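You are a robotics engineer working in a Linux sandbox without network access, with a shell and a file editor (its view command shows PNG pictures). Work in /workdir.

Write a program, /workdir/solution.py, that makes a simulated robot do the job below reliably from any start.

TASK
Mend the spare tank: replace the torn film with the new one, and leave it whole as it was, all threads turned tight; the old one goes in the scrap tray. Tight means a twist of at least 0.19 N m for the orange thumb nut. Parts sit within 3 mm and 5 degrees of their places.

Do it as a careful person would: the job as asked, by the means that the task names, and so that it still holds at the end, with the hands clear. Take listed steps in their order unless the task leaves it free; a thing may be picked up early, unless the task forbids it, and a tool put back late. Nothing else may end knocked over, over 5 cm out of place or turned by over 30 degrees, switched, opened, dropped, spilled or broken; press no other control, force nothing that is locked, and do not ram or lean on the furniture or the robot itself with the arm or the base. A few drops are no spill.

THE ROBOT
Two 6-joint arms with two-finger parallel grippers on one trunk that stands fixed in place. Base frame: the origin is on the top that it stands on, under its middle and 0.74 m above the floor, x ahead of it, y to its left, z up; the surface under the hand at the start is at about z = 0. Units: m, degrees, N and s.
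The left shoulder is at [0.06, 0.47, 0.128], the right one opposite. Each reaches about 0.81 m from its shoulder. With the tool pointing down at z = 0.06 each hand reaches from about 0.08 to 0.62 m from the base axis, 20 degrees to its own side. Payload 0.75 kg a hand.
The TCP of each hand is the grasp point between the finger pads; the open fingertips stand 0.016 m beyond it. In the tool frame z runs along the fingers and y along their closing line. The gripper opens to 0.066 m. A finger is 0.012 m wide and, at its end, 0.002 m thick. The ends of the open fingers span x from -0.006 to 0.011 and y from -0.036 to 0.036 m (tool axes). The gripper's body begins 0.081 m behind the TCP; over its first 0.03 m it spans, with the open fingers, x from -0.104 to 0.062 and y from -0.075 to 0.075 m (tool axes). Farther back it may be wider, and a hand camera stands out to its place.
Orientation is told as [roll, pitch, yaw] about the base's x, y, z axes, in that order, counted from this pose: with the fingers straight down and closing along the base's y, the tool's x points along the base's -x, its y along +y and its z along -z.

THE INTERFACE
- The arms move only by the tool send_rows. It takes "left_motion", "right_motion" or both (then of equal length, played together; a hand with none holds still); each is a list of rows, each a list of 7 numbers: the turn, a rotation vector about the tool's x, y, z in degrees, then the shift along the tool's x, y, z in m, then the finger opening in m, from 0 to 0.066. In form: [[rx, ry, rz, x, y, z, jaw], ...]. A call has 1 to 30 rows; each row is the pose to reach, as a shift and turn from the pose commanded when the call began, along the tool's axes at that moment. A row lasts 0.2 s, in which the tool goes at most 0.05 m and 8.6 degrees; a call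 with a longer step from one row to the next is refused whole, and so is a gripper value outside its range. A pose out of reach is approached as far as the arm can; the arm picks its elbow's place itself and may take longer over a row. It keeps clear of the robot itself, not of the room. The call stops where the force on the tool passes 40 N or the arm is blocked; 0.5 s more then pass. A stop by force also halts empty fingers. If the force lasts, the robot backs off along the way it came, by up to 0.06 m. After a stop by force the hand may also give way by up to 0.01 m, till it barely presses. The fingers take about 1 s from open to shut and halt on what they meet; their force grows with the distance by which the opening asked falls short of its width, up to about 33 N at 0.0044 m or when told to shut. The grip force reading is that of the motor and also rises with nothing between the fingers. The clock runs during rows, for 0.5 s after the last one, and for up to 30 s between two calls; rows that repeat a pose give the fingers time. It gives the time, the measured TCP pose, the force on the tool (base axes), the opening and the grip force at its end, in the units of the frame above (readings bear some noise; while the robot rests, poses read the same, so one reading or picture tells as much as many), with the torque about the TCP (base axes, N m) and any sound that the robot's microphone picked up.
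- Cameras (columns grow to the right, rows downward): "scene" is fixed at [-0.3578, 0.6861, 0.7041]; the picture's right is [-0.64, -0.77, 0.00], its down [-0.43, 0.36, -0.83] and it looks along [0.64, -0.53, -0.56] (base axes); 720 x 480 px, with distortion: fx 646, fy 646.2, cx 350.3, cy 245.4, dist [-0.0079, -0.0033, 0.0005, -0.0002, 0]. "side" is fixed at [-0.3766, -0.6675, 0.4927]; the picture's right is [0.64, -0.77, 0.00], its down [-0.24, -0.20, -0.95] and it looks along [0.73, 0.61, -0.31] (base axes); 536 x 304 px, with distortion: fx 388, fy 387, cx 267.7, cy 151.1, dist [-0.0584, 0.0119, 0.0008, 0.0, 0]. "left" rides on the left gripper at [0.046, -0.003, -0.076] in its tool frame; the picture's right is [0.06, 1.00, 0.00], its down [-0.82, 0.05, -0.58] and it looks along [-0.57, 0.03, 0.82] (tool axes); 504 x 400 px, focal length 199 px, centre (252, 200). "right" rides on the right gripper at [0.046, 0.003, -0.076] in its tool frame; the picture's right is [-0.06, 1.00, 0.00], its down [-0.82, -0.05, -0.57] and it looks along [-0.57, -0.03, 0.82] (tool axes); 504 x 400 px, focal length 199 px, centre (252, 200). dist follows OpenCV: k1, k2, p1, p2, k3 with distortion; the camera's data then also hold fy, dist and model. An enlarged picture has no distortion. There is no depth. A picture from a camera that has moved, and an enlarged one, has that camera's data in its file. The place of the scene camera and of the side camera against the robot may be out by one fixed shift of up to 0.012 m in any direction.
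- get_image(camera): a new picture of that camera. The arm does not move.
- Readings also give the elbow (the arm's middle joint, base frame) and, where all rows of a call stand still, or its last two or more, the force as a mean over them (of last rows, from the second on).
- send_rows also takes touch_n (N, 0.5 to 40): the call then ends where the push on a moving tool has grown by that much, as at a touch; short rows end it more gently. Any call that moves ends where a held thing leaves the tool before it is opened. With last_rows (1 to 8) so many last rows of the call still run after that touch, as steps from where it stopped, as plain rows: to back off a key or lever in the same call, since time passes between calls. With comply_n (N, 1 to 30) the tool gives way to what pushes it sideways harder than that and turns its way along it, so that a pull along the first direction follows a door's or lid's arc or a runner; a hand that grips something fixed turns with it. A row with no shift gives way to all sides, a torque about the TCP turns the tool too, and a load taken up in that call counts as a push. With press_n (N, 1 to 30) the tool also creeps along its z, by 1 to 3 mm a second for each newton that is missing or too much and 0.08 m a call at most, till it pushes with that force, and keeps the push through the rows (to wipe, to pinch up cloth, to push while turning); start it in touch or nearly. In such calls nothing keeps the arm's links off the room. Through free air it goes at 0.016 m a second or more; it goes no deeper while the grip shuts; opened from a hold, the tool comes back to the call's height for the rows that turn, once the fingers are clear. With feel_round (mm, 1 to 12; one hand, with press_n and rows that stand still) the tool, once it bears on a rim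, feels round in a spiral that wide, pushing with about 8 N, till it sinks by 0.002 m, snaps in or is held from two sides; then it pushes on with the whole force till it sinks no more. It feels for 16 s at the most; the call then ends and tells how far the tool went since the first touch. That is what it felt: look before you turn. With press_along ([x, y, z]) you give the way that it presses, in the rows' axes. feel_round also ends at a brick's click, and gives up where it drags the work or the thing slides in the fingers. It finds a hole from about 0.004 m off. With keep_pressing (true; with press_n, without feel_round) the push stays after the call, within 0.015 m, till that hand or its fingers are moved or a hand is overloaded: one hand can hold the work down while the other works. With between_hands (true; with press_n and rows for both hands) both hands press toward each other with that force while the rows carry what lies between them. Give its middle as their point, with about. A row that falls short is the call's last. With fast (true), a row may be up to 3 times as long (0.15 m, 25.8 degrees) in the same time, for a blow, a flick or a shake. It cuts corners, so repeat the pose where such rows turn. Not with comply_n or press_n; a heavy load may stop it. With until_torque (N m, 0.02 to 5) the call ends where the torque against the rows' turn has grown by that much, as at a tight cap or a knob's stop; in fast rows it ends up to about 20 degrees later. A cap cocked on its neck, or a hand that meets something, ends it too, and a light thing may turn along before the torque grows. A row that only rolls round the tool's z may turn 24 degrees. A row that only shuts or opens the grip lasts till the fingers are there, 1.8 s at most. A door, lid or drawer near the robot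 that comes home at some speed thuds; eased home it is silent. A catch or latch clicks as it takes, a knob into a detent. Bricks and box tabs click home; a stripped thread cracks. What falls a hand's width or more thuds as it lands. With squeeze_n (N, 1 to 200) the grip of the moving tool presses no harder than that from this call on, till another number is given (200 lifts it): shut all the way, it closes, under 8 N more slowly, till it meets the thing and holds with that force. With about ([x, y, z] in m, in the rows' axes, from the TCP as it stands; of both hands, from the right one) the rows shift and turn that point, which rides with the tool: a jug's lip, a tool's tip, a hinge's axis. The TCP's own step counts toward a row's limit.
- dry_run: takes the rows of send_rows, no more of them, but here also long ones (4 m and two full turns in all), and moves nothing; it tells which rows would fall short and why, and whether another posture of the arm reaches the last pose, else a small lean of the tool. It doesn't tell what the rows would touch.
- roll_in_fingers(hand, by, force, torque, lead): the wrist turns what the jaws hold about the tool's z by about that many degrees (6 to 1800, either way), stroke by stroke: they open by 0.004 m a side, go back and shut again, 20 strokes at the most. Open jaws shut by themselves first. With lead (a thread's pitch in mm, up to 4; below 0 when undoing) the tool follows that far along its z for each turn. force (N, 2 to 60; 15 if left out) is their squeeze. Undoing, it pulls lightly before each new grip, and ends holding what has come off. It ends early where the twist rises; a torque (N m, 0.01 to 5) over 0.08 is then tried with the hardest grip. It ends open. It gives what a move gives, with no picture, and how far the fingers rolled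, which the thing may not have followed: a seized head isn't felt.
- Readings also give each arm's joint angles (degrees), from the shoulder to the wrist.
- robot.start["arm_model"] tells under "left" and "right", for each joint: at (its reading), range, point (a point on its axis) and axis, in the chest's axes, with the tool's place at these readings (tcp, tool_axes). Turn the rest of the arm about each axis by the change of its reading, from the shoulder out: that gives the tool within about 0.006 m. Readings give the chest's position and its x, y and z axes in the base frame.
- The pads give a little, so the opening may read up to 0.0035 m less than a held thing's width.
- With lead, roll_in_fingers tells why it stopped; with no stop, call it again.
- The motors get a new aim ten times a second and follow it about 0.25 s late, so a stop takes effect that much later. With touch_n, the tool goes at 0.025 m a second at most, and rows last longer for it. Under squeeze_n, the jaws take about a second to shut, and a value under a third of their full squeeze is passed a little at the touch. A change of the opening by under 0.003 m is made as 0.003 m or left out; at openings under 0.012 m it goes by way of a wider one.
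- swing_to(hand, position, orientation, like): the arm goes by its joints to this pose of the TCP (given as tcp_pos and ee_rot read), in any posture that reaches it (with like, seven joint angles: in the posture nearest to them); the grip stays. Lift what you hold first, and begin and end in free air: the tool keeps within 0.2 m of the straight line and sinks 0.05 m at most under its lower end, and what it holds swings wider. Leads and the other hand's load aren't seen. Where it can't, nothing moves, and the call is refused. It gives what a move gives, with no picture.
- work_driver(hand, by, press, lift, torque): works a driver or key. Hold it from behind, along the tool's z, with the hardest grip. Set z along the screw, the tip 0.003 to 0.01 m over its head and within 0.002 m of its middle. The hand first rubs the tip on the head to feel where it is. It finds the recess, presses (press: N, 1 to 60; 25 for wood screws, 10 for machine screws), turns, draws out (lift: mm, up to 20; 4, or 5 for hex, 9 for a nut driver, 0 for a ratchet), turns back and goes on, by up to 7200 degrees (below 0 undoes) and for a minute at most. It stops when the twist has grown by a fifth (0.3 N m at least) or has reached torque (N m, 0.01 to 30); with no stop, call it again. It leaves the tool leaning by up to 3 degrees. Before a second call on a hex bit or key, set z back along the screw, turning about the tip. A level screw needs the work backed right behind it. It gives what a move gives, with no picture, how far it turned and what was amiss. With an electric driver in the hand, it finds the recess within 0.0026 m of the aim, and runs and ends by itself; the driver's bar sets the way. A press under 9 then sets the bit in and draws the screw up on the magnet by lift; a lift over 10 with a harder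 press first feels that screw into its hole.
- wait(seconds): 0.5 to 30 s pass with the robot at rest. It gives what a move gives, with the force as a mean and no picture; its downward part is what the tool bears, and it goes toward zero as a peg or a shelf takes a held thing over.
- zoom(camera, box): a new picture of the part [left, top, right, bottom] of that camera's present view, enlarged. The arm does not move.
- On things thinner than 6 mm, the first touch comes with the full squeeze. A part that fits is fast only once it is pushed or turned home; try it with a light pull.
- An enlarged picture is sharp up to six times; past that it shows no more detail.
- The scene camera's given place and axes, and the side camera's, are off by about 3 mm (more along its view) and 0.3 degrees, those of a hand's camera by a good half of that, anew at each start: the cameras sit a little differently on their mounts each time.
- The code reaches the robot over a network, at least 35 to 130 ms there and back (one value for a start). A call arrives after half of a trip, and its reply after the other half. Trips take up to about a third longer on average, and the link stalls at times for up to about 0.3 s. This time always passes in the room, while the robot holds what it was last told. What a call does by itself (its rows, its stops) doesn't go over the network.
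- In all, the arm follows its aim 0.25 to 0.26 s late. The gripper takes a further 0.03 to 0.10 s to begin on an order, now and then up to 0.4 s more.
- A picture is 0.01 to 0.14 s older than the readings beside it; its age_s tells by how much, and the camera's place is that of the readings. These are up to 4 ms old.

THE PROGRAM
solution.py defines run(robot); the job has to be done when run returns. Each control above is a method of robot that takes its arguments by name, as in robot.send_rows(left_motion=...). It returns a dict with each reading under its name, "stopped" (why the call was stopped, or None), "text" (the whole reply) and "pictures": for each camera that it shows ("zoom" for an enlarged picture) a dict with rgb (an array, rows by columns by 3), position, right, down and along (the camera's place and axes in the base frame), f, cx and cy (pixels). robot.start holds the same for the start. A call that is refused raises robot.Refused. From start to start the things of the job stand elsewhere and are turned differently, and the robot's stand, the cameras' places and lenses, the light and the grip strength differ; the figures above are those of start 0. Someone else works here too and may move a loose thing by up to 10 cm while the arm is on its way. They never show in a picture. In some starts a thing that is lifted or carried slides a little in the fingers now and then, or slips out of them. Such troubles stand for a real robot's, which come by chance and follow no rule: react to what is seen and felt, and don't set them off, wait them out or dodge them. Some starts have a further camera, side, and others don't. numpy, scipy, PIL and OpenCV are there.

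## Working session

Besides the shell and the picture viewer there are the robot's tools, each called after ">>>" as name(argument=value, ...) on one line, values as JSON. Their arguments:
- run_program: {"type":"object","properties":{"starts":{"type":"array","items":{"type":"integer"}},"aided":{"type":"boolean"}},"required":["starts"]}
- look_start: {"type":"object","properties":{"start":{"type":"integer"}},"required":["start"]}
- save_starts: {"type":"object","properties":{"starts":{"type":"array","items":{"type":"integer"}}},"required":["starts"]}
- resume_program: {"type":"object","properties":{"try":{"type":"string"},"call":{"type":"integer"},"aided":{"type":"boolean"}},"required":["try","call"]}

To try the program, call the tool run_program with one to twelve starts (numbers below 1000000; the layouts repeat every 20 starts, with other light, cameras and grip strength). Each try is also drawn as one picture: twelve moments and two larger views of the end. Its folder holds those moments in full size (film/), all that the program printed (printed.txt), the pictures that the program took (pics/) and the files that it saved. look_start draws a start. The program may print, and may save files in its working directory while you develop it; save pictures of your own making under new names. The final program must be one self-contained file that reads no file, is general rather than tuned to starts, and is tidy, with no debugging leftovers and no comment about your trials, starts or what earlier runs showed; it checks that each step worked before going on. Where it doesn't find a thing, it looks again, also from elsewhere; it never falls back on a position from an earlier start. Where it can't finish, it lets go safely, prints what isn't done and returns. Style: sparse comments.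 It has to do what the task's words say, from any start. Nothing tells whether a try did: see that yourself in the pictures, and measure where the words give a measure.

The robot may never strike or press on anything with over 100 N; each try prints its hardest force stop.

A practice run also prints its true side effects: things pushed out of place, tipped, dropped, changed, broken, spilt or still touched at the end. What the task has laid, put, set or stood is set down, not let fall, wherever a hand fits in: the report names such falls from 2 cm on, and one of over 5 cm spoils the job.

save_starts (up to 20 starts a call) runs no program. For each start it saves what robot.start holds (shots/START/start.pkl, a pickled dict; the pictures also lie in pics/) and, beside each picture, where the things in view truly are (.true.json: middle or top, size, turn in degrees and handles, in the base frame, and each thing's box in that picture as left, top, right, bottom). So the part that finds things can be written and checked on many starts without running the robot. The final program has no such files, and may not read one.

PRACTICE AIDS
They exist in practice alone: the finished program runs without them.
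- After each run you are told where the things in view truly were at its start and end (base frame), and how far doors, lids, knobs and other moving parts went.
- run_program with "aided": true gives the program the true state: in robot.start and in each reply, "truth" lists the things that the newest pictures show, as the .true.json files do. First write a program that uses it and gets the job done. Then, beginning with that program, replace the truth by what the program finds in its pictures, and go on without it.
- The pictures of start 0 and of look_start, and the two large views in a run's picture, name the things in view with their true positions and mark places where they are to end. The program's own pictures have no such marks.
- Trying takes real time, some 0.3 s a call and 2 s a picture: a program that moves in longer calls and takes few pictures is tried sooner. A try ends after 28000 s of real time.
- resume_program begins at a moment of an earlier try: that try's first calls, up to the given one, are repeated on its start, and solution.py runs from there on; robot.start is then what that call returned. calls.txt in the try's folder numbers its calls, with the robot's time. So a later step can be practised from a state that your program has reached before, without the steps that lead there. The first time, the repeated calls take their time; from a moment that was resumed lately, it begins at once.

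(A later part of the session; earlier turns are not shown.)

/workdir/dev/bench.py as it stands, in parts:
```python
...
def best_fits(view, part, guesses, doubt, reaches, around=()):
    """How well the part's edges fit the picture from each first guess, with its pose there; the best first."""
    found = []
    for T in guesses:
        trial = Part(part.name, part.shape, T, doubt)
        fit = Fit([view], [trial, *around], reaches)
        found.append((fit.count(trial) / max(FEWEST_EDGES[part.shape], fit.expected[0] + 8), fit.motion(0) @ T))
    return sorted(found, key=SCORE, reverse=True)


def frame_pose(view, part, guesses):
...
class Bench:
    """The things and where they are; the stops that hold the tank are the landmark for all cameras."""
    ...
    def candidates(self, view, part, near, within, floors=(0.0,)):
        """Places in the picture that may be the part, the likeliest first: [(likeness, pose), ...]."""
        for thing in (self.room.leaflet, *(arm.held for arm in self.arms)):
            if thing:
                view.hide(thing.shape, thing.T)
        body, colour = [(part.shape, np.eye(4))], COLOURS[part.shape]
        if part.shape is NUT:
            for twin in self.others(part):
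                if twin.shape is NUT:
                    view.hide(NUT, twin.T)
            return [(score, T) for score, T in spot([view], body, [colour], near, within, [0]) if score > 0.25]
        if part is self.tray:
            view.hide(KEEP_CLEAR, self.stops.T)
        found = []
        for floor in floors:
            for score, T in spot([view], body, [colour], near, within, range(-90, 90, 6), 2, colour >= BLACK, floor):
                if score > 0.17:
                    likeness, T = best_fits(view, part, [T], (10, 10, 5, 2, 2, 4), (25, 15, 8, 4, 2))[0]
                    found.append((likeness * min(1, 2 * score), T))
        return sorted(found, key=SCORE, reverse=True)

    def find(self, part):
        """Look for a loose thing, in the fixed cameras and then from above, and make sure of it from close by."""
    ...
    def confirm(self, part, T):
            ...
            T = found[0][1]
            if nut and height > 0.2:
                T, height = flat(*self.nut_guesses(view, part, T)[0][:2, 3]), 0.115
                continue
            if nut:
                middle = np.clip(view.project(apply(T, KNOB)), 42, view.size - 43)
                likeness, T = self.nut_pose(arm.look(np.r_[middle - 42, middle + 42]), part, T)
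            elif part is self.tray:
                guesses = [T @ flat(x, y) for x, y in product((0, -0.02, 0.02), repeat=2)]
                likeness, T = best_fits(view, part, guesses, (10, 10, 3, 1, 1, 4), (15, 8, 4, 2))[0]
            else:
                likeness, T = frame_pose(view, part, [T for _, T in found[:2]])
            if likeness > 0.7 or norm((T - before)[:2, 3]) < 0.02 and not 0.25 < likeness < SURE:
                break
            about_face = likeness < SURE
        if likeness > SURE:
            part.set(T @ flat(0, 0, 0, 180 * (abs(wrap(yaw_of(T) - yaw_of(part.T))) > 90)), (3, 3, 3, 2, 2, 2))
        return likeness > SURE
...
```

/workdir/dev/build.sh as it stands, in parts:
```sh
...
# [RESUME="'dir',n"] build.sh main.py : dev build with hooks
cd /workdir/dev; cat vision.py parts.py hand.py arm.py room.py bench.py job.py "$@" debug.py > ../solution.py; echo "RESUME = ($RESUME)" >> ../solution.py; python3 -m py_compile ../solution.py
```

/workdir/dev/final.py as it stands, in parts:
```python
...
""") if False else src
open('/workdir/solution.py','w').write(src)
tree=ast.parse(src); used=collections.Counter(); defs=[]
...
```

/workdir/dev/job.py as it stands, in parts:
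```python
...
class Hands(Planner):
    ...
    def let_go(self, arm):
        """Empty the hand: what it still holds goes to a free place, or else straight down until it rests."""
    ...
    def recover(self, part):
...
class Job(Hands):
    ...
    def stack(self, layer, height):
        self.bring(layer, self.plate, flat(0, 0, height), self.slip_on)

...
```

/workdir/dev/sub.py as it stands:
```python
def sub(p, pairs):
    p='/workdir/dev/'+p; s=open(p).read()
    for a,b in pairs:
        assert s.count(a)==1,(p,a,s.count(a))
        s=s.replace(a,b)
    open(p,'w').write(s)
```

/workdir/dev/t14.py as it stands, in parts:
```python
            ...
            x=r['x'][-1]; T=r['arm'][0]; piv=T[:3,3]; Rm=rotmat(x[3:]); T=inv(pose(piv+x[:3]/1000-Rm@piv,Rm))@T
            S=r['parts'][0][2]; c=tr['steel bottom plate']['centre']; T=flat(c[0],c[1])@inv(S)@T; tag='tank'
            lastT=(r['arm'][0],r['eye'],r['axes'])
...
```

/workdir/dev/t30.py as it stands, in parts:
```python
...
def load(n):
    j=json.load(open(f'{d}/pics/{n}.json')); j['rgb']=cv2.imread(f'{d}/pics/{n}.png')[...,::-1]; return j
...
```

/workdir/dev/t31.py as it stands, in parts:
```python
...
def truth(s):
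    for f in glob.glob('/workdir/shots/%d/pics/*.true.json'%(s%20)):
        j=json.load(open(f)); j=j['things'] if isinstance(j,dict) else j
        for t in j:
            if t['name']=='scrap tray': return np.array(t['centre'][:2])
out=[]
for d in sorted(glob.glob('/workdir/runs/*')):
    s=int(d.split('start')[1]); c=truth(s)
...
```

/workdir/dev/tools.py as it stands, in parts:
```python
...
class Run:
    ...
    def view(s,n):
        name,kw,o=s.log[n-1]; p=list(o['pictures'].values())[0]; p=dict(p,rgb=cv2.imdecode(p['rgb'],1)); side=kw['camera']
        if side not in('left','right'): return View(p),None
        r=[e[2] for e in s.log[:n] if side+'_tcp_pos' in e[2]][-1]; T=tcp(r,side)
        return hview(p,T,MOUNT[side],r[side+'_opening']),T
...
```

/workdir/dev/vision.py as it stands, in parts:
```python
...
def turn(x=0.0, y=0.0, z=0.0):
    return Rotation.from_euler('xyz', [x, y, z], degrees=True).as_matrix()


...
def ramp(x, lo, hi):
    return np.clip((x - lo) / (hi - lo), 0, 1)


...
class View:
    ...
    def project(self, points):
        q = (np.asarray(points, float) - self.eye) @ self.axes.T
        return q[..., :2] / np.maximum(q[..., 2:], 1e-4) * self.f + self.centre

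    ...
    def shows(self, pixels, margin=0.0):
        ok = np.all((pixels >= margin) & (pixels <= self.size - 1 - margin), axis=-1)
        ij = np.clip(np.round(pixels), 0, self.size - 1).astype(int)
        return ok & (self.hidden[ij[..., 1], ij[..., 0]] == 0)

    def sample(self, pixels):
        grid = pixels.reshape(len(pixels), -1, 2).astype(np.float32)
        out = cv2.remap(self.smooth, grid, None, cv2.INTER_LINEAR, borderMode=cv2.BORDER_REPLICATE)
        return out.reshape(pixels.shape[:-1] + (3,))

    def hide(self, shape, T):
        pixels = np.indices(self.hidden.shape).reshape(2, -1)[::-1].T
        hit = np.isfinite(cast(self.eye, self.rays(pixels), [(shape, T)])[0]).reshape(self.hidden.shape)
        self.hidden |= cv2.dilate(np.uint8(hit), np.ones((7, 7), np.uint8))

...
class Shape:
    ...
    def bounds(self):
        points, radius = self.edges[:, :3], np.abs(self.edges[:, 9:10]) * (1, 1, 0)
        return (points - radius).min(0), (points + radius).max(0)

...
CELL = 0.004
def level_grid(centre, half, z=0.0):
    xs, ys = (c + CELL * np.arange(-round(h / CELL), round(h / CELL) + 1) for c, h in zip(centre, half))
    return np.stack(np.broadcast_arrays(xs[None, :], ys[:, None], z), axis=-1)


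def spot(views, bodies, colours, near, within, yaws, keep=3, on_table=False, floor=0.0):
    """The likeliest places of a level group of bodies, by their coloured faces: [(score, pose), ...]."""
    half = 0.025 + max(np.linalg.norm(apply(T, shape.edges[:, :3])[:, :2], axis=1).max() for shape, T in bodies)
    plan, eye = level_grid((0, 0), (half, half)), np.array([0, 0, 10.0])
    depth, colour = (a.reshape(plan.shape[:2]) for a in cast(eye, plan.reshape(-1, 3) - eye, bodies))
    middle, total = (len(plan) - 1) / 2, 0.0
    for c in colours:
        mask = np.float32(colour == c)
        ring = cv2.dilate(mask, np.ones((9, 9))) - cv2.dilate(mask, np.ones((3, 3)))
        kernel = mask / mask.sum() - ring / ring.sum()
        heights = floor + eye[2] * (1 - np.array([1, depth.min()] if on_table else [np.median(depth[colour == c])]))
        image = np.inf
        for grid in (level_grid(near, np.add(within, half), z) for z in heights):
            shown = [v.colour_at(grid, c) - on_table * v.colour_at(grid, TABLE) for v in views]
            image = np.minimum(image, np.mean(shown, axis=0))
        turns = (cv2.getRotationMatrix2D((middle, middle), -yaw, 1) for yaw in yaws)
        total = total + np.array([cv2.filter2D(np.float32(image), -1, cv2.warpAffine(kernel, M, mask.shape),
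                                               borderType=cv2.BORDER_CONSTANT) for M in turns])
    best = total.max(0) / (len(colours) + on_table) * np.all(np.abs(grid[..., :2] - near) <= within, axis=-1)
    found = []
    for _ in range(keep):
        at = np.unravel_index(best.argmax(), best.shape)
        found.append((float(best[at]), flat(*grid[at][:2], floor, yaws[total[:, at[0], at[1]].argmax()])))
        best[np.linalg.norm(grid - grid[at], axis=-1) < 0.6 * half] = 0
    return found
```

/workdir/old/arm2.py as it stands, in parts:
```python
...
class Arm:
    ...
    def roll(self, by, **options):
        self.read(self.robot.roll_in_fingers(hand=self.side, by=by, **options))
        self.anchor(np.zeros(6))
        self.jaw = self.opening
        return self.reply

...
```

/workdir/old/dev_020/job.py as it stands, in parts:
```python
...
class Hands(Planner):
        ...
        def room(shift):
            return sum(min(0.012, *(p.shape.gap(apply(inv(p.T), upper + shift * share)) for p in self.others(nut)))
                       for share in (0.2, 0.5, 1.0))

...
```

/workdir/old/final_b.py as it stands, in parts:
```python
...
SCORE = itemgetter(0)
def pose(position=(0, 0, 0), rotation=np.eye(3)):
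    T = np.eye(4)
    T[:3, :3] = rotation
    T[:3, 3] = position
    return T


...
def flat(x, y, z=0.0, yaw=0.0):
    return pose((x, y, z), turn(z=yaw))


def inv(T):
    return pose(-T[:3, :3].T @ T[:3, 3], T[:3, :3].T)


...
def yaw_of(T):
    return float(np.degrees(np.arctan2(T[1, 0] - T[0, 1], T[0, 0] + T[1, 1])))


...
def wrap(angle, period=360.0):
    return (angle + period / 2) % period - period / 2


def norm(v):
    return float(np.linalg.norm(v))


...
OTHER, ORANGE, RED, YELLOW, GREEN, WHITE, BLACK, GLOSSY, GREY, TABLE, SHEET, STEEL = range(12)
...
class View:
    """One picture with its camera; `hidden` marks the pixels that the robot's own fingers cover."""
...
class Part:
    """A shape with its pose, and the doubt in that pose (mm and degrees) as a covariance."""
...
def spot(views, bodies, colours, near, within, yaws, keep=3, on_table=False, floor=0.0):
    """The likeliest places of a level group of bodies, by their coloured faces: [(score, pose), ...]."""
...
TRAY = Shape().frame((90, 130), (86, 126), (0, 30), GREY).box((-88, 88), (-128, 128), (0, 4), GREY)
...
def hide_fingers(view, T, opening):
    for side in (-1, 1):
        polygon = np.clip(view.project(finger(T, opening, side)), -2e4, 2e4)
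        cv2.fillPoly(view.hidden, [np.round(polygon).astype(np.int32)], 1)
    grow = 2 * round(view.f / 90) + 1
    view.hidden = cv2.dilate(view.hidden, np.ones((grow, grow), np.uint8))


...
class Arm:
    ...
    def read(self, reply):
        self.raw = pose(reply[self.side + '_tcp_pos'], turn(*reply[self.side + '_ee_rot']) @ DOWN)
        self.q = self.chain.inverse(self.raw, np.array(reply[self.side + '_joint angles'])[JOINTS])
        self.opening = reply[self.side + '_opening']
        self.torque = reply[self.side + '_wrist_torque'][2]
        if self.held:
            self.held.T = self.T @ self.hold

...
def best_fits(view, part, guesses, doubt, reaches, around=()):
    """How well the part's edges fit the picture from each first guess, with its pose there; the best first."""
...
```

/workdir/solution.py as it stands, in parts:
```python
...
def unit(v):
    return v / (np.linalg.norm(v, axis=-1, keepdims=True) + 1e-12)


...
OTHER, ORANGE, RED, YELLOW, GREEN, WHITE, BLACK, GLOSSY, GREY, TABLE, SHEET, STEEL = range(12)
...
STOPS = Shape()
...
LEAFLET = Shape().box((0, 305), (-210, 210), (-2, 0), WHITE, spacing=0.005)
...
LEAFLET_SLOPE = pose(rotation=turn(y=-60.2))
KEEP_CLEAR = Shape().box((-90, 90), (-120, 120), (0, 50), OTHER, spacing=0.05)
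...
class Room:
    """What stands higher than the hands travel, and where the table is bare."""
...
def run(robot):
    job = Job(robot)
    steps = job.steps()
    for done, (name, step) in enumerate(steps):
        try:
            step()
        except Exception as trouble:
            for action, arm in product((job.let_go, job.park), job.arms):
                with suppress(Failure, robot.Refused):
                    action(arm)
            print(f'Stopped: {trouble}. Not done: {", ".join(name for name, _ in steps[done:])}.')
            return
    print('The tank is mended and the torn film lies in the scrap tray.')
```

```bash
cd /workdir; cat > dev/t32.py <<'E'
import sys,json,glob,cv2,numpy as np,pickle,time
from multiprocessing import Pool
cv2.setNumThreads(1)
exec(open('/workdir/old/final_b.py').read())
tray=Part('tray',TRAY,np.eye(4))
def view_of(f,gain):
    j=json.load(open(f)); j['rgb']=np.clip(cv2.imread(f[:-5]+'.png')[...,::-1]*np.array(gain),0,255); v=View(j)
    cam=pose(v.eye,v.axes.T); axes=[[0.0595,0.9982,0],[-0.8165,0.0487,-0.575],[-0.574,0.034,0.818]]
    mount=pose((0.046,-0.003,-0.076),Rotation.from_matrix(np.transpose(axes)).as_matrix())
    hide_fingers(v,cam@inv(mount),0.066); return v
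def cands(v,near,within=(0.14,0.14)):
    found=[]
    for score,T in spot([v],[(TRAY,np.eye(4))],[GREY],near,within,range(-90,90,6),2,True,0):
        if score>0.17:
            l,T=best_fits(v,tray,[T],(10,10,5,2,2,4),(25,15,8,4,2))[0]; found.append((l*min(1,2*score),T))
    return sorted(found,key=SCORE,reverse=True)
def old(v,found):
    if not found: return 0,np.eye(4)
    T=found[0][1]
    return best_fits(v,tray,[T@flat(x,y) for x,y in product((0,-0.02,0.02),repeat=2)],(10,10,3,1,1,4),(15,8,4,2))[0]
def new(v,found):
    if not found: return 0,np.eye(4)
    doubt,reaches=(10,10,3,1,1,4),(15,8,4,2)
    best=best_fits(v,tray,[T for _,T in found],doubt,reaches)[0]
    for x,y in ((0,1),(1,0),(0,1)):
        if best[0]<0.8:
            slid=[best[1]@flat(x*by,y*by) for by in np.arange(-0.1,0.11,0.02)]
            best=max(best,*best_fits(v,tray,slid,doubt,reaches),key=SCORE)
    return best
GAINS=dict(same=(1,1,1),warm=(1.08,1,0.92),cool=(0.92,1,1.08),dark=(.65,.65,.65),bright=(1.4,1.4,1.4))
def job(a):
    (d,f,c),g=a; v=view_of(f,GAINS[g]); found=cands(v,c); r=[]
    for m in (old,new):
        t=time.time(); l,T=m(v,found); r+=[l,norm(T[:2,3]-c),abs(wrap(yaw_of(T),180)),time.time()-t]
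    ref=best_fits(v,tray,[flat(*(c+(x,y)),0,yaw) for x,y in product((0,-0.02,0.02),repeat=2) for yaw in (0,)],(10,10,3,1,1,4),(15,8,4,2))[0]
    return f,g,r,ref[0],norm(ref[1][:2,3]-c)
if __name__=='__main__':
    pics=pickle.load(open('/tmp/traypics.pkl','rb')); first={}
    for p in pics: first.setdefault(p[0],p)
    with Pool(2) as P: res=P.map(job,[(p,g) for g in sys.argv[1:] for p in first.values()],4)
    pickle.dump(res,open('/tmp/trayres.pkl','wb'))
    for g in sys.argv[1:]:
        R=[r for r in res if r[1]==g]
        for k,name in ((0,'old'),(4,'new')):
            a=np.array([r[2][k:k+4] for r in R]); good=(a[:,1]<0.035)&(a[:,2]<10)
            print(g,name,'n',len(R),'right&sure',(good&(a[:,0]>.46)).sum(),'right&unsure',(good&(a[:,0]<=.46)).sum(),'wrong&sure',(~good&(a[:,0]>.46)).sum(),'wrong&unsure',(~good&(a[:,0]<=.46)).sum(),'t %.1f'%a[:,3].mean(), 'like pct',np.percentile(a[good,0],[2,10,50]).round(2))
        for r in R:
            if not(r[2][5]<0.035 and r[2][6]<10 and r[2][4]>.55): print('   ',r[0][14:],np.round(r[2],3),'ref %.2f %.3f'%r[3:])
E
time python3 dev/t32.py same warm
```

```text
same old n 81 right&sure 80 right&unsure 0 wrong&sure 1 wrong&unsure 0 t 0.4 like pct [0.66 0.84 0.92]
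same new n 81 right&sure 81 right&unsure 0 wrong&sure 0 wrong&unsure 0 t 0.2 like pct [0.69 0.85 0.92]
warm old n 81 right&sure 74 right&unsure 0 wrong&sure 2 wrong&unsure 5 t 0.2 like pct [0.62 0.78 0.92]
warm new n 81 right&sure 77 right&unsure 0 wrong&sure 1 wrong&unsure 3 t 0.5 like pct [0.66 0.79 0.92]
    023_start108/pics/026_left.json [ 0.441  0.108 89.622  0.155  0.441  0.108 89.672  0.589] ref 0.71 0.012
    024_start123/pics/021_left.json [0.535 0.134 1.53  0.164 0.535 0.134 1.53  0.626] ref 0.81 0.026
    030_start310/pics/020_left.json [0.403 0.139 4.652 0.149 0.408 0.139 4.559 0.579] ref 0.92 0.010
    031_start400/pics/049_left.json [4.5300e-01 6.2000e-02 8.6929e+01 1.2700e-01 4.5300e-01 6.2000e-02
 8.6929e+01 7.5500e-01] ref 0.92 0.008
real	1m34.413s
user	2m0.439s
sys	0m0.592s
```

```bash
cd /workdir; cat > dev/t33.py <<'E'
exec(open('/workdir/dev/t32.py').read().split("def job(a)")[0])
def spot_lip(view, shape, near, within, keep=3):
    """The likeliest places of a level box by the four straight edges of its top, whatever its colour."""
    *half, top = shape.bounds()[1]
    grid = level_grid(near, np.add(within, norm(half)), top)
    pixels = view.project(grid)
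    shade = np.log(view.sample(pixels) + 10)
    slopes = np.stack(np.gradient(shade, axis=(1, 0)), axis=-1) * view.shows(pixels, 2)[..., None, None]
    size, yaws, total = int(norm(half) / CELL) + 2, range(-90, 90, 3), []
    for yaw in yaws:
        R = turn(z=yaw)[:2, :2]
        across = np.linalg.norm(slopes @ R, axis=2)
        sides = []
        for k in (0, 1):
            edges = cv2.dilate(np.float32(ramp(across[..., k] - 2 * across[..., 1 - k], 0.02, 0.12)), np.ones((3, 3)))
            for sign in (-1, 1):
                line = np.roll([(sign * half[k], along) for along in np.linspace(-1, 1, 30) * half[1 - k]], k, axis=1)
                kernel = np.zeros((2 * size + 1,) * 2, np.float32)
                kernel[tuple(np.int32(np.round(line @ R.T / CELL) + size).T[::-1])] = 1 / 30
                sides.append(cv2.filter2D(edges, -1, kernel, borderType=cv2.BORDER_CONSTANT))
        total.append(np.mean(sides, axis=0))
    total = np.array(total)
    best = total.max(0) * np.all(np.abs(grid[..., :2] - near) <= within, axis=-1)
    found = []
    for _ in range(keep):
        at = np.unravel_index(best.argmax(), best.shape)
        found.append((float(best[at]), flat(*grid[at][:2], 0, yaws[total[:, at[0], at[1]].argmax()])))
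        best[np.linalg.norm(grid - grid[at], axis=-1) < 0.03] = 0
    return found
def lip(v,c):
    f=spot_lip(v,TRAY,c,(0.14,0.14))
    return best_fits(v,tray,[T for _,T in f],(10,10,3,1,1,4),(15,8,4,2))[0],f
def job(a):
    (d,f,c),g=a; v=view_of(f,GAINS[g]); t=time.time(); (l,T),fs=lip(v,c)
    return f,g,[l,norm(T[:2,3]-c),abs(wrap(yaw_of(T),180)),time.time()-t],[(round(s,2),round(norm(T[:2,3]-c),3)) for s,T in fs]
if __name__=='__main__':
    pics=pickle.load(open('/tmp/traypics.pkl','rb')); first={}
    for p in pics: first.setdefault(p[0],p)
    with Pool(2) as P: res=P.map(job,[(p,g) for g in sys.argv[1:] for p in first.values()],4)
    for g in sys.argv[1:]:
        R=[r for r in res if r[1]==g]
        a=np.array([r[2] for r in R]); good=(a[:,1]<0.035)&(a[:,2]<10)
        print(g,'n',len(R),'right&sure',(good&(a[:,0]>.46)).sum(),'right&unsure',(good&(a[:,0]<=.46)).sum(),'wrong&sure',(~good&(a[:,0]>.46)).sum(),'wrong&unsure',(~good&(a[:,0]<=.46)).sum(),'t %.1f'%a[:,3].mean(), 'like pct',np.percentile(a[good,0],[2,10,50]).round(2),'first right',sum(r[3][0][1]<.035 for r in R),'spot pct',np.percentile([r[3][0][0] for r in R],[2,10,50]))
        for r in R:
            if not(r[2][1]<0.035 and r[2][2]<10 and r[2][0]>.55) or r[3][0][1]>.035: print('   ',r[0][14:],np.round(r[2],3),r[3])
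E
time python3 dev/t33.py same warm cool dark bright
```

```text
same n 81 right&sure 81 right&unsure 0 wrong&sure 0 wrong&unsure 0 t 0.8 like pct [0.65 0.75 0.91] first right 79 spot pct [0.592 0.89  0.92 ]
    025_start214/pics/021_left.json [0.735 0.033 3.035 0.728] [(0.95, 0.037), (0.71, 0.054), (0.61, 0.025)]
    030_start314/pics/020_left.json [0.754 0.034 3.145 0.645] [(0.92, 0.041), (0.65, 0.046), (0.56, 0.068)]
warm n 81 right&sure 81 right&unsure 0 wrong&sure 0 wrong&unsure 0 t 0.7 like pct [0.65 0.75 0.91] first right 79 spot pct [0.592 0.89  0.92 ]
    025_start214/pics/021_left.json [0.696 0.033 3.009 0.567] [(0.95, 0.037), (0.71, 0.054), (0.61, 0.025)]
    030_start314/pics/020_left.json [0.706 0.034 3.121 0.645] [(0.92, 0.041), (0.65, 0.046), (0.56, 0.068)]
cool n 81 right&sure 80 right&unsure 0 wrong&sure 1 wrong&unsure 0 t 0.7 like pct [0.68 0.75 0.9 ] first right 79 spot pct [0.592 0.89  0.92 ]
    025_start214/pics/021_left.json [0.711 0.034 2.993 0.652] [(0.95, 0.037), (0.71, 0.054), (0.61, 0.025)]
    030_start314/pics/020_left.json [0.738 0.036 3.135 0.596] [(0.92, 0.041), (0.65, 0.046), (0.56, 0.068)]
dark n 81 right&sure 80 right&unsure 0 wrong&sure 1 wrong&unsure 0 t 0.7 like pct [0.66 0.76 0.9 ] first right 79 spot pct [0.588 0.89  0.92 ]
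    025_start214/pics/021_left.json [0.735 0.033 3.028 0.635] [(0.95, 0.037), (0.7, 0.054), (0.6, 0.025)]
    030_start314/pics/020_left.json [0.575 0.036 3.074 0.686] [(0.91, 0.041), (0.65, 0.046), (0.55, 0.068)]
bright n 81 right&sure 81 right&unsure 0 wrong&sure 0 wrong&unsure 0 t 0.7 like pct [0.66 0.75 0.91] first right 79 spot pct [0.592 0.9   0.92 ]
    025_start214/pics/021_left.json [0.738 0.033 3.028 0.779] [(0.95, 0.038), (0.63, 0.057), (0.62, 0.025)]
    030_start314/pics/020_left.json [0.749 0.034 3.123 0.595] [(0.92, 0.041), (0.65, 0.046), (0.57, 0.068)]
real	2m35.453s
user	4m13.100s
sys	0m1.439s
```

```bash
cd /workdir; cp -r dev old/dev_031; cat > /tmp/e1.py <<'E'
exec(open('/workdir/dev/sub.py').read())
sub('vision.py',[("""    best = total.max(0) / (len(colours) + on_table) * np.all(np.abs(grid[..., :2] - near) <= within, axis=-1)
    found = []
    for _ in range(keep):
        at = np.unravel_index(best.argmax(), best.shape)
        found.append((float(best[at]), flat(*grid[at][:2], floor, yaws[total[:, at[0], at[1]].argmax()])))
        best[np.linalg.norm(grid - grid[at], axis=-1) < 0.6 * half] = 0
    return found
""","""    total *= np.all(np.abs(grid[..., :2] - near) <= within, axis=-1) / (len(colours) + on_table)
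    return list(islice(peaks(total, grid, yaws, floor, 0.6 * half), keep))


def spot_lip(view, shape, near, within):
    \"\"\"The likeliest places of a level box by the four edges of its top, whatever colour the light gives it.\"\"\"
    *half, top = shape.bounds()[1]
    plan, grid = level_grid((0, 0), [norm(half)] * 2), level_grid(near, np.add(within, norm(half)), top)
    pixels = view.project(grid)
    slopes = np.stack(np.gradient(np.log(view.sample(pixels) + 10), axis=(1, 0)), axis=-1)
    slopes *= view.shows(pixels, 2)[..., None, None]
    yaws = range(-90, 90, 3)
    total = np.zeros((len(yaws), *grid.shape[:2]))
    for score, yaw in zip(total, yaws):
        R = np.float32(turn(z=yaw)[:2, :2])
        across, beyond = np.linalg.norm(slopes @ R, axis=2), np.abs(plan[..., :2] @ R) - half
        for k in (0, 1):
            edges = cv2.dilate(ramp(across[..., k] - 2 * across[..., 1 - k], 0.02, 0.12), np.ones((3, 3)))
            sides = (np.abs(beyond[..., k]) < CELL / 2) & (beyond[..., 1 - k] < 0)
            score += cv2.filter2D(edges, -1, sides / sides.sum() / 2, borderType=cv2.BORDER_CONSTANT)
    total *= np.all(np.abs(grid[..., :2] - near) <= within, axis=-1)
    return list(islice(peaks(total, grid, yaws, 0.0, 0.04), 3))
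"""),
("def spot(views,","""def peaks(scores, grid, yaws, floor, apart):
    \"\"\"The highest of the scores, which are given for each yaw and point of a grid, each with its pose.\"\"\"
    best = scores.max(0)
    while True:
        at = np.unravel_index(best.argmax(), best.shape)
        yield float(best[at]), flat(*grid[at][:2], floor, yaws[scores[:, at[0], at[1]].argmax()])
        best[np.linalg.norm(grid - grid[at], axis=-1) < apart] = 0


def spot(views,""")])
E
python3 /tmp/e1.py; cat dev/sub.py; cat dev/final.py | head -30; python3 dev/final.py; cat > dev/t34.py <<'E'
import sys,json,glob,cv2,numpy as np,pickle,time
from multiprocessing import Pool
cv2.setNumThreads(1)
exec(open('/workdir/solution.py').read())
tray=Part('tray',TRAY,np.eye(4))
def truth(s,name):
    for f in glob.glob('/workdir/shots/%d/pics/*.true.json'%(s%20)):
        for t in json.load(open(f))['things']:
            if t['name']==name: return t
def job(a):
    f,s=a
    j=json.load(open(f)); j['rgb']=cv2.imread(f[:-5]+'.png')[...,::-1]; v=View(j)
    c=np.array(truth(s,'scrap tray')['centre'][:2]); v.hide(KEEP_CLEAR,flat(*truth(s,'steel bottom plate')['centre'][:2]))
    lf=truth(s,'leaflet'); v.hide(LEAFLET,flat(*lf['centre'][:2],0,lf['yaw']+90)@flat(-0.075,0)@LEAFLET_SLOPE)
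    near,within=(0.2,0),(0.45,0.68); out=[]
    for which in (0,1):
        t=time.time()
        sp=spot_lip(v,TRAY,near,within) if which else spot([v],[(TRAY,np.eye(4))],[GREY],near,within,range(-90,90,6),2,True,0)
        r=[]
        for score,T in sp:
            l,T=best_fits(v,tray,[T],(10,10,5,2,2,4),(25,15,8,4,2))[0]
            r.append((round(score,2),round(l,2),round(norm(T[:2,3]-c),3),bool(-0.15<T[0,3]<0.56 and abs(T[1,3])<0.62)))
        out.append((r,time.time()-t))
    return f,out
if __name__=='__main__':
    todo=[]
    for d in sorted(glob.glob('/workdir/runs/*')):
        s=int(d.split('start')[1])
        for cam in ('scene','side'):
            fs=[f for f in sorted(glob.glob(d+'/pics/*_%s.json'%cam))]
            if len(fs)>2 and d.split('/')[-1][:3] in sys.argv[1:]: todo.append((fs[2],s))
    with Pool(2) as P: res=P.map(job,todo,2)
    pickle.dump(res,open('/tmp/trayfix.pkl','wb'))
    for f,out in res:
        print(f[14:].replace('/pics','')[:-5].ljust(24),' | '.join(' '.join('%.2f/%.2f%s'%(a,b,'*' if e<.05 else '~' if e<.12 else '' if ok else 'x') for a,b,e,ok in r) for r,t in out),'%.1f'%out[1][1])
E
time python3 dev/t34.py 025 030 031
```

```text
def sub(p, pairs):
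    p='/workdir/dev/'+p; s=open(p).read()
    for a,b in pairs:
        assert s.count(a)==1,(p,a,s.count(a))
        s=s.replace(a,b)
    open(p,'w').write(s)
import re,ast,collections
src=''.join(open('/workdir/dev/%s.py'%f).read() for f in 'vision parts hand arm room bench job'.split())
src=re.sub(r'^ +L\(.*\n','',src,flags=re.M)
src=src.replace("""                raise Failure(f'the {part.name} and the studs are not seen together')
            offsets()
""","""                raise Failure(f'the {part.name} and the studs are not seen together')
""") if False else src
open('/workdir/solution.py','w').write(src)
tree=ast.parse(src); used=collections.Counter(); defs=[]
for n in ast.walk(tree):
    if isinstance(n,ast.Name):
        if isinstance(n.ctx,ast.Load): used[n.id]+=1
        else: defs.append((n.id,n.lineno))
    elif isinstance(n,ast.Attribute):
        if isinstance(n.ctx,ast.Load): used[n.attr]+=1
        else: defs.append((n.attr,n.lineno))
    elif isinstance(n,(ast.FunctionDef,ast.ClassDef)): defs.append((n.name,n.lineno))
    elif isinstance(n,ast.alias): defs.append(((n.asname or n.name),0))
print('unused',[(d,l) for d,l in defs if not used[d] and d not in('_','run','__init__')])
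for f in ast.walk(tree):
    if isinstance(f,ast.FunctionDef):
        loads={n.id for n in ast.walk(f) if isinstance(n,ast.Name) and isinstance(n.ctx,ast.Load)}
        stores={n.id for n in ast.walk(f) if isinstance(n,ast.Name) and isinstance(n.ctx,ast.Store)}|{a.arg for a in f.args.args}
        if stores-loads-{'_','self'}: print('unused local',f.name,stores-loads-{'_','self'})
import builtins
names={d for d,_ in defs}|{a.arg for n in ast.walk(tree) if isinstance(n,ast.arguments) for a in n.args+n.kwonlyargs+[x for x in (n.vararg,n.kwarg) if x]}|{n.name for n in ast.walk(tree) if isinstance(n,ast.ExceptHandler)}|set(dir(builtins))
print('undefined',{n.id for n in ast.walk(tree) if isinstance(n,ast.Name)}-names)
L=src.split('\n'); print(len(L),'lines; longest',max(map(len,L)),'; over 120:',sum(len(l)>120 for l in L),'; over 130:',sum(len(l)>130 for l in L))
unused [('spot_lip', 488)]
unused local spot_lip {'score'}
undefined set()
1793 lines; longest 120 ; over 120: 0 ; over 130: 0
025_start204/015_scene   0.32/0.38* 0.32/0.07 | nan/0.00x nan/0.00x nan/0.00x 1.5
025_start204/016_side    0.59/0.66* 0.35/0.10 | nan/0.28x nan/0.00x nan/0.04x 2.0
025_start205/015_scene   0.92/0.80* 0.33/0.09 | nan/0.00x nan/0.00x nan/0.00x 2.1
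025_start205/016_side    0.57/0.40* 0.34/0.13 | nan/0.00x nan/0.07x nan/0.04x 2.6
025_start206/015_scene   0.55/0.45* 0.29/0.19 | nan/0.00x nan/0.00x nan/0.00x 3.1
025_start206/016_side    0.36/0.39* 0.30/0.06 | nan/0.00x nan/0.00x nan/0.00x 1.6
025_start207/015_scene   0.37/0.38* 0.32/0.08 | nan/0.00x nan/0.00x nan/0.00x 1.8
025_start207/016_side    0.45/0.27* 0.35/0.27~ | nan/0.00x nan/0.00x nan/0.00x 2.4
025_start208/014_scene   0.46/0.64* 0.33/0.06 | nan/0.00x nan/0.00x nan/0.00x 1.6
025_start208/015_side    0.38/0.15 0.37/0.18 | nan/0.00x nan/0.00x nan/0.00x 1.7
025_start209/015_scene   0.45/0.36* 0.27/0.08 | nan/0.00x nan/0.00x nan/0.00x 1.8
025_start209/016_side    0.49/0.56* 0.24/0.28 | nan/0.00x nan/0.03x nan/0.07x 1.7
025_start210/015_scene   0.33/0.45* 0.29/0.08 | nan/0.00x nan/0.00x nan/0.00x 1.8
025_start210/016_side    0.67/0.51* 0.44/0.46 | nan/0.00x nan/0.00x nan/0.00x 2.5
025_start211/015_scene   0.75/0.57* 0.38/0.31 | nan/0.00x nan/0.00x nan/0.00x 3.1
025_start211/016_side    0.40/0.29* 0.28/0.14 | nan/0.00x nan/0.00x nan/0.00x 1.7
025_start212/015_scene   0.85/0.71* 0.44/0.10 | nan/0.00x nan/0.00x nan/0.00x 1.8
025_start212/016_side    0.51/0.35 0.50/0.37* | nan/0.00x nan/0.00x nan/0.00x 2.4
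025_start213/015_scene   0.51/0.09 0.41/0.62x | nan/0.00x nan/0.00x nan/0.00x 2.1
025_start213/016_side    0.60/0.43* 0.38/0.19 | nan/0.00x nan/0.00x nan/0.00x 2.1
025_start214/015_scene   0.42/0.32 0.39/0.15 | nan/0.00x nan/0.00x nan/0.00x 2.4
025_start214/016_side    0.57/0.46* 0.30/0.34 | nan/0.00x nan/0.02x nan/0.02x 1.8
025_start215/015_scene   0.50/0.41* 0.35/0.29 | nan/0.00x nan/0.00x nan/0.00x 2.2
025_start215/016_side    0.81/0.73* 0.33/0.33~ | nan/0.00x nan/0.00x nan/0.00x 1.9
030_start1320/016_scene  0.68/0.54* 0.39/0.44 | nan/0.00x nan/0.00x nan/0.00x 1.8
030_start2321/016_scene  0.52/0.35~ 0.37/0.01x | nan/0.00x nan/0.00x nan/0.00x 2.5
030_start302/016_scene   0.52/0.45* 0.38/0.34 | nan/0.00x nan/0.00x nan/0.00x 2.0
030_start305/016_scene   0.88/0.57* 0.33/0.19 | nan/0.00x nan/0.00x nan/0.00x 1.8
030_start307/016_scene   0.65/0.54* 0.33/0.10 | nan/0.00x nan/0.00x nan/0.00x 2.6
030_start310/016_scene   0.44/0.53* 0.33/0.07 | nan/0.00x nan/0.00x nan/0.00x 1.8
030_start311/016_scene   0.71/0.66* 0.33/0.20~ | nan/0.00x nan/0.00x nan/0.00x 1.9
030_start312/016_scene   0.46/0.41x 0.39/0.07 | nan/0.00x nan/0.00x nan/0.00x 2.0
030_start313/016_scene   0.48/0.08 0.39/0.51x | nan/0.00x nan/0.00x nan/0.00x 2.2
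030_start314/016_scene   0.68/0.58* 0.42/0.49 | nan/0.00x nan/0.00x nan/0.00x 2.0
030_start315/016_scene   0.50/0.40* 0.38/0.21 | nan/0.00x nan/0.00x nan/0.00x 1.8
030_start5324/017_scene  0.32/0.05~ 0.27/0.05 | nan/0.00x nan/0.00x nan/0.00x 2.2
031_start400/017_scene   0.50/0.32 0.41/0.14 | nan/0.00x nan/0.00x nan/0.00x 1.9
031_start400/018_side    0.42/0.13 0.37/0.36 | nan/0.00x nan/0.00x nan/0.00x 1.9
031_start401/017_scene   0.59/0.47* 0.35/0.12 | nan/0.00x nan/0.00x nan/0.00x 1.7
031_start401/018_side    0.22/0.08* 0.21/0.47 | nan/0.00x nan/0.00x nan/0.00x 1.9
031_start402/017_scene   0.50/0.45* 0.36/0.21 | nan/0.00x nan/0.00x nan/0.00x 1.8
031_start402/018_side    0.84/0.56* 0.34/0.27~ | nan/0.00x nan/0.00x nan/0.01x 1.6
031_start403/017_scene   0.77/0.79* 0.47/0.28 | nan/0.00x nan/0.00x nan/0.00x 1.9
031_start403/018_side    0.70/0.79* 0.42/0.31 | nan/0.00x nan/0.00x nan/0.00x 1.8
031_start404/017_scene   0.29/0.08* 0.19/0.02 | nan/0.00x nan/0.00x nan/0.00x 1.7
031_start404/018_side    0.42/0.35* 0.40/0.09 | nan/0.00x nan/0.00x nan/0.00x 2.0
031_start405/017_scene   0.85/0.82* 0.38/0.04 | nan/0.00x nan/0.00x nan/0.00x 1.6
031_start405/018_side    0.74/0.79* 0.43/0.20 | nan/0.00x nan/0.00x nan/0.00x 2.3
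031_start406/017_scene   0.48/0.19 0.41/0.15~ | nan/0.00x nan/0.00x nan/0.00x 2.5
031_start406/018_side    0.64/0.53* 0.37/0.32 | nan/0.00x nan/0.00x nan/0.00x 1.9
031_start407/017_scene   0.55/0.60* 0.31/0.29 | nan/0.00x nan/0.00x nan/0.00x 1.8
031_start407/018_side    0.74/0.69* 0.45/0.14 | nan/0.00x nan/0.00x nan/0.05x 1.9
031_start408/017_scene   0.43/0.29* 0.36/0.11 | nan/0.00x nan/0.00x nan/0.00x 1.8
031_start408/018_side    0.62/0.53* 0.34/0.13 | nan/0.00x nan/0.00x nan/0.00x 1.6
031_start409/017_scene   0.71/0.55* 0.33/0.21 | nan/0.00x nan/0.00x nan/0.06x 1.6
031_start409/018_side    0.57/0.54* 0.30/0.09 | nan/0.00x nan/0.00x nan/0.00x 2.0
031_start410/017_scene   0.71/0.60* 0.34/0.29 | nan/0.00x nan/0.00x nan/0.00x 1.7
031_start410/018_side    0.59/0.45* 0.37/0.28 | nan/0.00x nan/0.00x nan/0.00x 1.6
031_start411/017_scene   0.61/0.47* 0.34/0.00 | nan/0.00x nan/0.00x nan/0.00x 1.6
031_start411/018_side    0.29/0.30 0.26/0.07 | nan/0.00x nan/0.00x nan/0.00x 1.5<string>:503: RuntimeWarning: invalid value encountered in divide
<string>:503: RuntimeWarning: invalid value encountered in divide

real	1m21.247s
user	2m5.629s
sys	0m2.308s
```

```bash
cd /workdir; cat > /tmp/e2.py <<'E'
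exec(open('/workdir/dev/sub.py').read())
sub('vision.py',[("""    for score, yaw in zip(total, yaws):
""","""    for i, yaw in enumerate(yaws):
"""),
("""            sides = (np.abs(beyond[..., k]) < CELL / 2) & (beyond[..., 1 - k] < 0)
            score += cv2""","""            sides = ramp(np.abs(beyond[..., k]), CELL, 0) * (beyond[..., 1 - k] < 0)
            total[i] += cv2""")])
E
python3 /tmp/e2.py; python3 dev/final.py; time python3 dev/t34.py 025 030 031
```

```text
unused [('spot_lip', 488)]
undefined set()
1793 lines; longest 120 ; over 120: 0 ; over 130: 0
025_start204/015_scene   0.32/0.38* 0.32/0.07 | 0.60/0.31 0.59/0.38 0.55/0.17~ 2.8
025_start204/016_side    0.59/0.66* 0.35/0.10 | 0.72/0.68* 0.71/0.17 0.58/0.48x 1.8
025_start205/015_scene   0.92/0.80* 0.33/0.09 | 0.93/0.77* 0.67/0.26 0.63/0.47* 2.2
025_start205/016_side    0.57/0.40* 0.34/0.13 | 0.60/0.19 0.60/0.19 0.58/0.37x 2.0
025_start206/015_scene   0.55/0.45* 0.29/0.19 | 0.75/0.37* 0.67/0.15 0.62/0.35* 2.1
025_start206/016_side    0.36/0.39* 0.30/0.06 | 0.49/0.37x 0.49/0.22 0.49/0.29 1.8
025_start207/015_scene   0.37/0.38* 0.32/0.08 | 0.95/0.38* 0.62/0.44 0.60/0.45 1.7
025_start207/016_side    0.45/0.27* 0.35/0.27~ | 0.51/0.17 0.50/0.07x 0.46/0.01 1.7
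025_start208/014_scene   0.46/0.64* 0.33/0.06 | 0.81/0.64* 0.63/0.15~ 0.60/0.48 1.6
025_start208/015_side    0.38/0.15 0.37/0.18 | 0.61/0.23x 0.59/0.50* 0.59/0.25x 3.3
025_start209/015_scene   0.45/0.36* 0.27/0.08 | 0.69/0.25 0.60/0.11 0.56/0.16 2.0
025_start209/016_side    0.49/0.56* 0.24/0.28 | 0.73/0.40* 0.60/0.45 0.55/0.26 4.3
025_start210/015_scene   0.33/0.45* 0.29/0.08 | 0.71/0.45* 0.57/0.24 0.54/0.20 2.6
025_start210/016_side    0.67/0.51* 0.44/0.46 | 0.64/0.16 0.63/0.16 0.61/0.15 2.7
025_start211/015_scene   0.75/0.57* 0.38/0.31 | 0.77/0.59* 0.61/0.28 0.59/0.33 3.4
025_start211/016_side    0.40/0.29* 0.28/0.14 | 0.64/0.26x 0.57/0.27 0.56/0.46x 3.3
025_start212/015_scene   0.85/0.71* 0.44/0.10 | 0.91/0.70* 0.65/0.18 0.57/0.08 2.5
025_start212/016_side    0.51/0.35 0.50/0.37* | 0.65/0.24 0.62/0.46* 0.61/0.34 2.2
025_start213/015_scene   0.51/0.09 0.41/0.62x | 0.63/0.46* 0.55/0.18 0.53/0.64 2.1
025_start213/016_side    0.60/0.43* 0.38/0.19 | 0.95/0.43* 0.80/0.39* 0.61/0.19 2.6
025_start214/015_scene   0.42/0.32 0.39/0.15 | 0.70/0.22 0.60/0.41* 0.56/0.24 2.1
025_start214/016_side    0.57/0.46* 0.30/0.34 | 0.71/0.39* 0.68/0.13 0.57/0.42~ 1.7
025_start215/015_scene   0.50/0.41* 0.35/0.29 | 0.59/0.29 0.58/0.18 0.57/0.24 1.9
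025_start215/016_side    0.81/0.73* 0.33/0.33~ | 0.87/0.73* 0.59/0.29 0.58/0.19 1.6
030_start1320/016_scene  0.68/0.54* 0.39/0.44 | 0.66/0.51* 0.66/0.17 0.57/0.09 2.8
030_start2321/016_scene  0.52/0.35~ 0.37/0.01x | 0.78/0.52* 0.74/0.40* 0.64/0.31x 1.8
030_start302/016_scene   0.52/0.45* 0.38/0.34 | 0.68/0.47* 0.62/0.28* 0.61/0.11 2.3
030_start305/016_scene   0.88/0.57* 0.33/0.19 | 0.87/0.59* 0.62/0.24 0.55/0.47x 2.6
030_start307/016_scene   0.65/0.54* 0.33/0.10 | 0.67/0.35x 0.62/0.55* 0.60/0.33 1.8
030_start310/016_scene   0.44/0.53* 0.33/0.07 | 0.66/0.15 0.62/0.53* 0.58/0.15 1.6
030_start311/016_scene   0.71/0.66* 0.33/0.20~ | 0.73/0.66* 0.69/0.24 0.59/0.23 2.2
030_start312/016_scene   0.46/0.41x 0.39/0.07 | 0.65/0.25 0.64/0.39 0.55/0.24 1.7
030_start313/016_scene   0.48/0.08 0.39/0.51x | 0.63/0.37x 0.57/0.26* 0.56/0.25 2.0
030_start314/016_scene   0.68/0.58* 0.42/0.49 | 0.83/0.59* 0.63/0.30~ 0.60/0.17 1.7
030_start315/016_scene   0.50/0.40* 0.38/0.21 | 0.65/0.33x 0.60/0.31 0.59/0.31 1.7
030_start5324/017_scene  0.32/0.05~ 0.27/0.05 | 0.69/0.36* 0.66/0.36 0.65/0.28 1.9
031_start400/017_scene   0.50/0.32 0.41/0.14 | 0.66/0.34* 0.65/0.13 0.62/0.39 1.7
031_start400/018_side    0.42/0.13 0.37/0.36 | 0.72/0.42x 0.69/0.35 0.66/0.24 2.0
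031_start401/017_scene   0.59/0.47* 0.35/0.12 | 0.76/0.47* 0.55/0.13 0.53/0.12 1.7
031_start401/018_side    0.22/0.08* 0.21/0.47 | 0.78/0.42 0.68/0.34* 0.64/0.29 2.1
031_start402/017_scene   0.50/0.45* 0.36/0.21 | 0.59/0.44x 0.56/0.43x 0.55/0.29x 1.7
031_start402/018_side    0.84/0.56* 0.34/0.27~ | 0.90/0.62* 0.72/0.21 0.61/0.03 1.8
031_start403/017_scene   0.77/0.79* 0.47/0.28 | 0.81/0.79* 0.79/0.27 0.67/0.71~ 1.8
031_start403/018_side    0.70/0.79* 0.42/0.31 | 0.66/0.32 0.54/0.79* 0.53/0.68~ 1.8
031_start404/017_scene   0.29/0.08* 0.19/0.02 | 0.64/0.14x 0.62/0.14 0.61/0.43x 2.7
031_start404/018_side    0.42/0.35* 0.40/0.09 | 0.57/0.50 0.53/0.51 0.52/0.24 1.9
031_start405/017_scene   0.85/0.82* 0.38/0.04 | 0.95/0.82* 0.65/0.33~ 0.64/0.30 2.1
031_start405/018_side    0.74/0.79* 0.43/0.20 | 0.81/0.79* 0.76/0.62* 0.74/0.43 2.0
031_start406/017_scene   0.48/0.19 0.41/0.15~ | 0.68/0.18 0.57/0.22 0.56/0.47x 1.7
031_start406/018_side    0.64/0.53* 0.37/0.32 | 0.77/0.54* 0.64/0.19 0.58/0.01x 1.9
031_start407/017_scene   0.55/0.60* 0.31/0.29 | 0.61/0.60* 0.60/0.30x 0.56/0.26 2.2
031_start407/018_side    0.74/0.69* 0.45/0.14 | 0.84/0.69* 0.60/0.50 0.54/0.32 1.7
031_start408/017_scene   0.43/0.29* 0.36/0.11 | 0.60/0.25* 0.58/0.26 0.55/0.09 1.9
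031_start408/018_side    0.62/0.53* 0.34/0.13 | 0.72/0.53* 0.57/0.13 0.57/0.38x 2.3
031_start409/017_scene   0.71/0.55* 0.33/0.21 | 0.75/0.55* 0.64/0.18 0.60/0.13x 2.2
031_start409/018_side    0.57/0.54* 0.30/0.09 | 0.66/0.40 0.61/0.35 0.52/0.37x 2.1
031_start410/017_scene   0.71/0.60* 0.34/0.29 | 0.77/0.21 0.67/0.59* 0.63/0.20 2.2
031_start410/018_side    0.59/0.45* 0.37/0.28 | 0.74/0.56* 0.64/0.38 0.62/0.21 2.7
031_start411/017_scene   0.61/0.47* 0.34/0.00 | 0.72/0.47* 0.71/0.21 0.59/0.20 2.6
031_start411/018_side    0.29/0.30 0.26/0.07 | 0.82/0.66* 0.57/0.43 0.56/0.26 1.7
real	1m28.590s
user	2m12.882s
sys	0m2.439s
```

```bash
cd /workdir; grep -n "L(" dev/bench.py | head -20; cat > /tmp/e3.py <<'E'
exec(open('/workdir/dev/sub.py').read())
s=open('/workdir/dev/bench.py').read()
i=s.index("        if part is self.tray:\n            view.hide(KEEP"); j=s.index("        return sorted(found, key=SCORE, reverse=True)\n\n    def find(")
print(s[i:j])
E
python3 /tmp/e3.py; grep -n "self.recover(part)" -B12 -A3 dev/job.py
```

```text
        if part is self.tray:
            view.hide(KEEP_CLEAR, self.stops.T)
        found = []
        for floor in floors:
            for score, T in spot([view], body, [colour], near, within, range(-90, 90, 6), 2, colour >= BLACK, floor):
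                if score > 0.17:
                    likeness, T = best_fits(view, part, [T], (10, 10, 5, 2, 2, 4), (25, 15, 8, 4, 2))[0]
                    found.append((likeness * min(1, 2 * score), T))

283-        arms = arms or self.arms
284-        for _ in range(12):
285-            place = self.place_for(part, arms[:1]) if goal is None else goal
286-            try:
287-                return self.carry(part, base, place, put, arms)
288-            except Failure as trouble:
289-                print(f'Trying again: {trouble}.')
290-                L('TROUBLE', trouble)
291-            if goal is None and any(arm.held and arm.opening > EMPTY for arm in self.arms):
292-                self.blocked.append((part.shape, place))
293-            for arm in self.arms:
294-                self.let_go(arm)
295:            self.recover(part)
296-        raise Failure(f'the {part.name} keeps getting away')
297-
298-    def let_go(self, arm):
```

```bash
cd /workdir; cat > /tmp/e4.py <<'E'
exec(open('/workdir/dev/sub.py').read())
sub('bench.py',[("""        if part is self.tray:
            view.hide(KEEP_CLEAR, self.stops.T)
        found = []
        for floor in floors:
            for score, T in spot([view], body, [colour], near, within, range(-90, 90, 6), 2, colour >= BLACK, floor):
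                if score > 0.17:
                    likeness, T = best_fits(view, part, [T], (10, 10, 5, 2, 2, 4), (25, 15, 8, 4, 2))[0]
                    found.append((likeness * min(1, 2 * score), T))
""","""        spots, found = [], []
        if part is self.tray:
            view.hide(KEEP_CLEAR, self.stops.T)
            spots += [(score - 0.35, T) for score, T in spot_lip(view, TRAY, near, within)]
        for floor in floors:
            spots += spot([view], body, [colour], near, within, range(-90, 90, 6), 2, colour >= BLACK, floor)
        for score, T in spots:
            if score > 0.17:
                likeness, T = best_fits(view, part, [T], (10, 10, 5, 2, 2, 4), (25, 15, 8, 4, 2))[0]
                found.append((likeness * min(1, 2 * score), T))
"""),
("""                guesses = [T @ flat(x, y) for x, y in product((0, -0.02, 0.02), repeat=2)]
                likeness""","""                guesses = [T @ flat(x, y) for _, T in found[:2] for x, y in product((0, -0.02, 0.02), repeat=2)]
                likeness""")])
sub('job.py',[("""                self.let_go(arm)
            self.recover(part)
""","""                self.let_go(arm)
            if base is self.tray:
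                self.find(base)
            self.recover(part)
""")])
E
python3 /tmp/e4.py; python3 dev/final.py; cat > dev/t35.py <<'E'
import sys,json,glob,cv2,numpy as np,pickle,time,types
from multiprocessing import Pool
cv2.setNumThreads(1)
exec(open('/workdir/solution.py').read())
exec(open('/workdir/dev/t32.py').read().split("tray=Part('tray',TRAY,np.eye(4))")[1].split("def cands")[0])
GAINS=dict(same=(1,1,1),warm=(1.08,1,0.92),cool=(0.92,1,1.08),dark=(.65,.65,.65),bright=(1.4,1.4,1.4))
def truth(s,name):
    for f in glob.glob('/workdir/shots/%d/pics/*.true.json'%(s%20)):
        for t in json.load(open(f))['things']:
            if t['name']==name: return t
def bench(s):
    b=Bench.__new__(Bench); b.tray=Part('tray',TRAY,np.eye(4)); b.arms=[]; b.room=Room()
    b.stops=Part('stops',STOPS,flat(*truth(s,'steel bottom plate')['centre'][:2]))
    lf=truth(s,'leaflet'); b.room.leaflet=Part('l',LEAFLET,flat(*lf['centre'][:2],0,lf['yaw']+90)@flat(-0.075,0)@LEAFLET_SLOPE); return b
def job(a):
    f,g=a; s=int(f.split('start')[1].split('/')[0]); b=bench(s); v=view_of(f,GAINS[g]); c=np.array(truth(s,'scrap tray')['centre'][:2])
    tool=v.eye[:2]+unit(v.axes[2,:2])*0.058
    found=b.candidates(v,b.tray,tool,(0.14,0.14))
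    if not found: return f,g,0,9,0,norm(tool-c)
    l,T=best_fits(v,b.tray,[T@flat(x,y) for _,T in found[:2] for x,y in product((0,-0.02,0.02),repeat=2)],(10,10,3,1,1,4),(15,8,4,2))[0]
    return f,g,l,norm(T[:2,3]-c),abs(wrap(yaw_of(T),180)),norm(tool-c)
if __name__=='__main__':
    if sys.argv[1]=='away':
        fs=[]
        for f in sorted(glob.glob('/workdir/runs/*/pics/*_left.json')+glob.glob('/workdir/runs/*/pics/*_right.json')):
            p=json.load(open(f))['position']; n=int(f.split('/')[-1].split('_')[0])
            if 0.335<p[2]<0.38 and 0<n<140: fs.append(f)
        pics={p[1] for p in pickle.load(open('/tmp/traypics.pkl','rb'))}; fs=[f for f in fs if f not in pics]; print(len(fs))
        with Pool(2) as P: res=P.map(job,[(f,'same') for f in fs[::2]],4)
        print('wrong likeness pct',np.percentile([r[2] for r in res if r[3]>.05],[50,90,99,100]))
        for r in res:
            if r[3]>.05 and r[2]>.4: print(r[0][14:],np.round(r[2:],3))
        sys.exit()
    pics=pickle.load(open('/tmp/traypics.pkl','rb')); first={}
    for p in pics: first.setdefault(p[0],p)
    with Pool(2) as P: res=P.map(job,[(p[1],g) for g in sys.argv[1:] for p in first.values()],4)
    for g in sys.argv[1:]:
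        R=[r for r in res if r[1]==g]; a=np.array([r[2:] for r in R]); good=(a[:,1]<0.04)&(a[:,2]<10)
        print(g,len(R),'right&sure',(good&(a[:,0]>.46)).sum(),np.percentile(a[good,0],[0,2,10,50]).round(2))
        for r,ok in zip(R,good):
            if not ok or r[2]<.6: print('  ',r[0][14:],np.round(r[2:],3))
E
time python3 dev/t35.py same warm dark
```

```text
unused []
undefined set()
1797 lines; longest 120 ; over 120: 0 ; over 130: 0
same 81 right&sure 81 [0.66 0.69 0.87 0.92]
warm 81 right&sure 81 [0.66 0.7  0.86 0.92]
dark 81 right&sure 81 [0.66 0.7  0.87 0.92]
real	2m50.944s
user	4m23.020s
sys	0m3.715s
```

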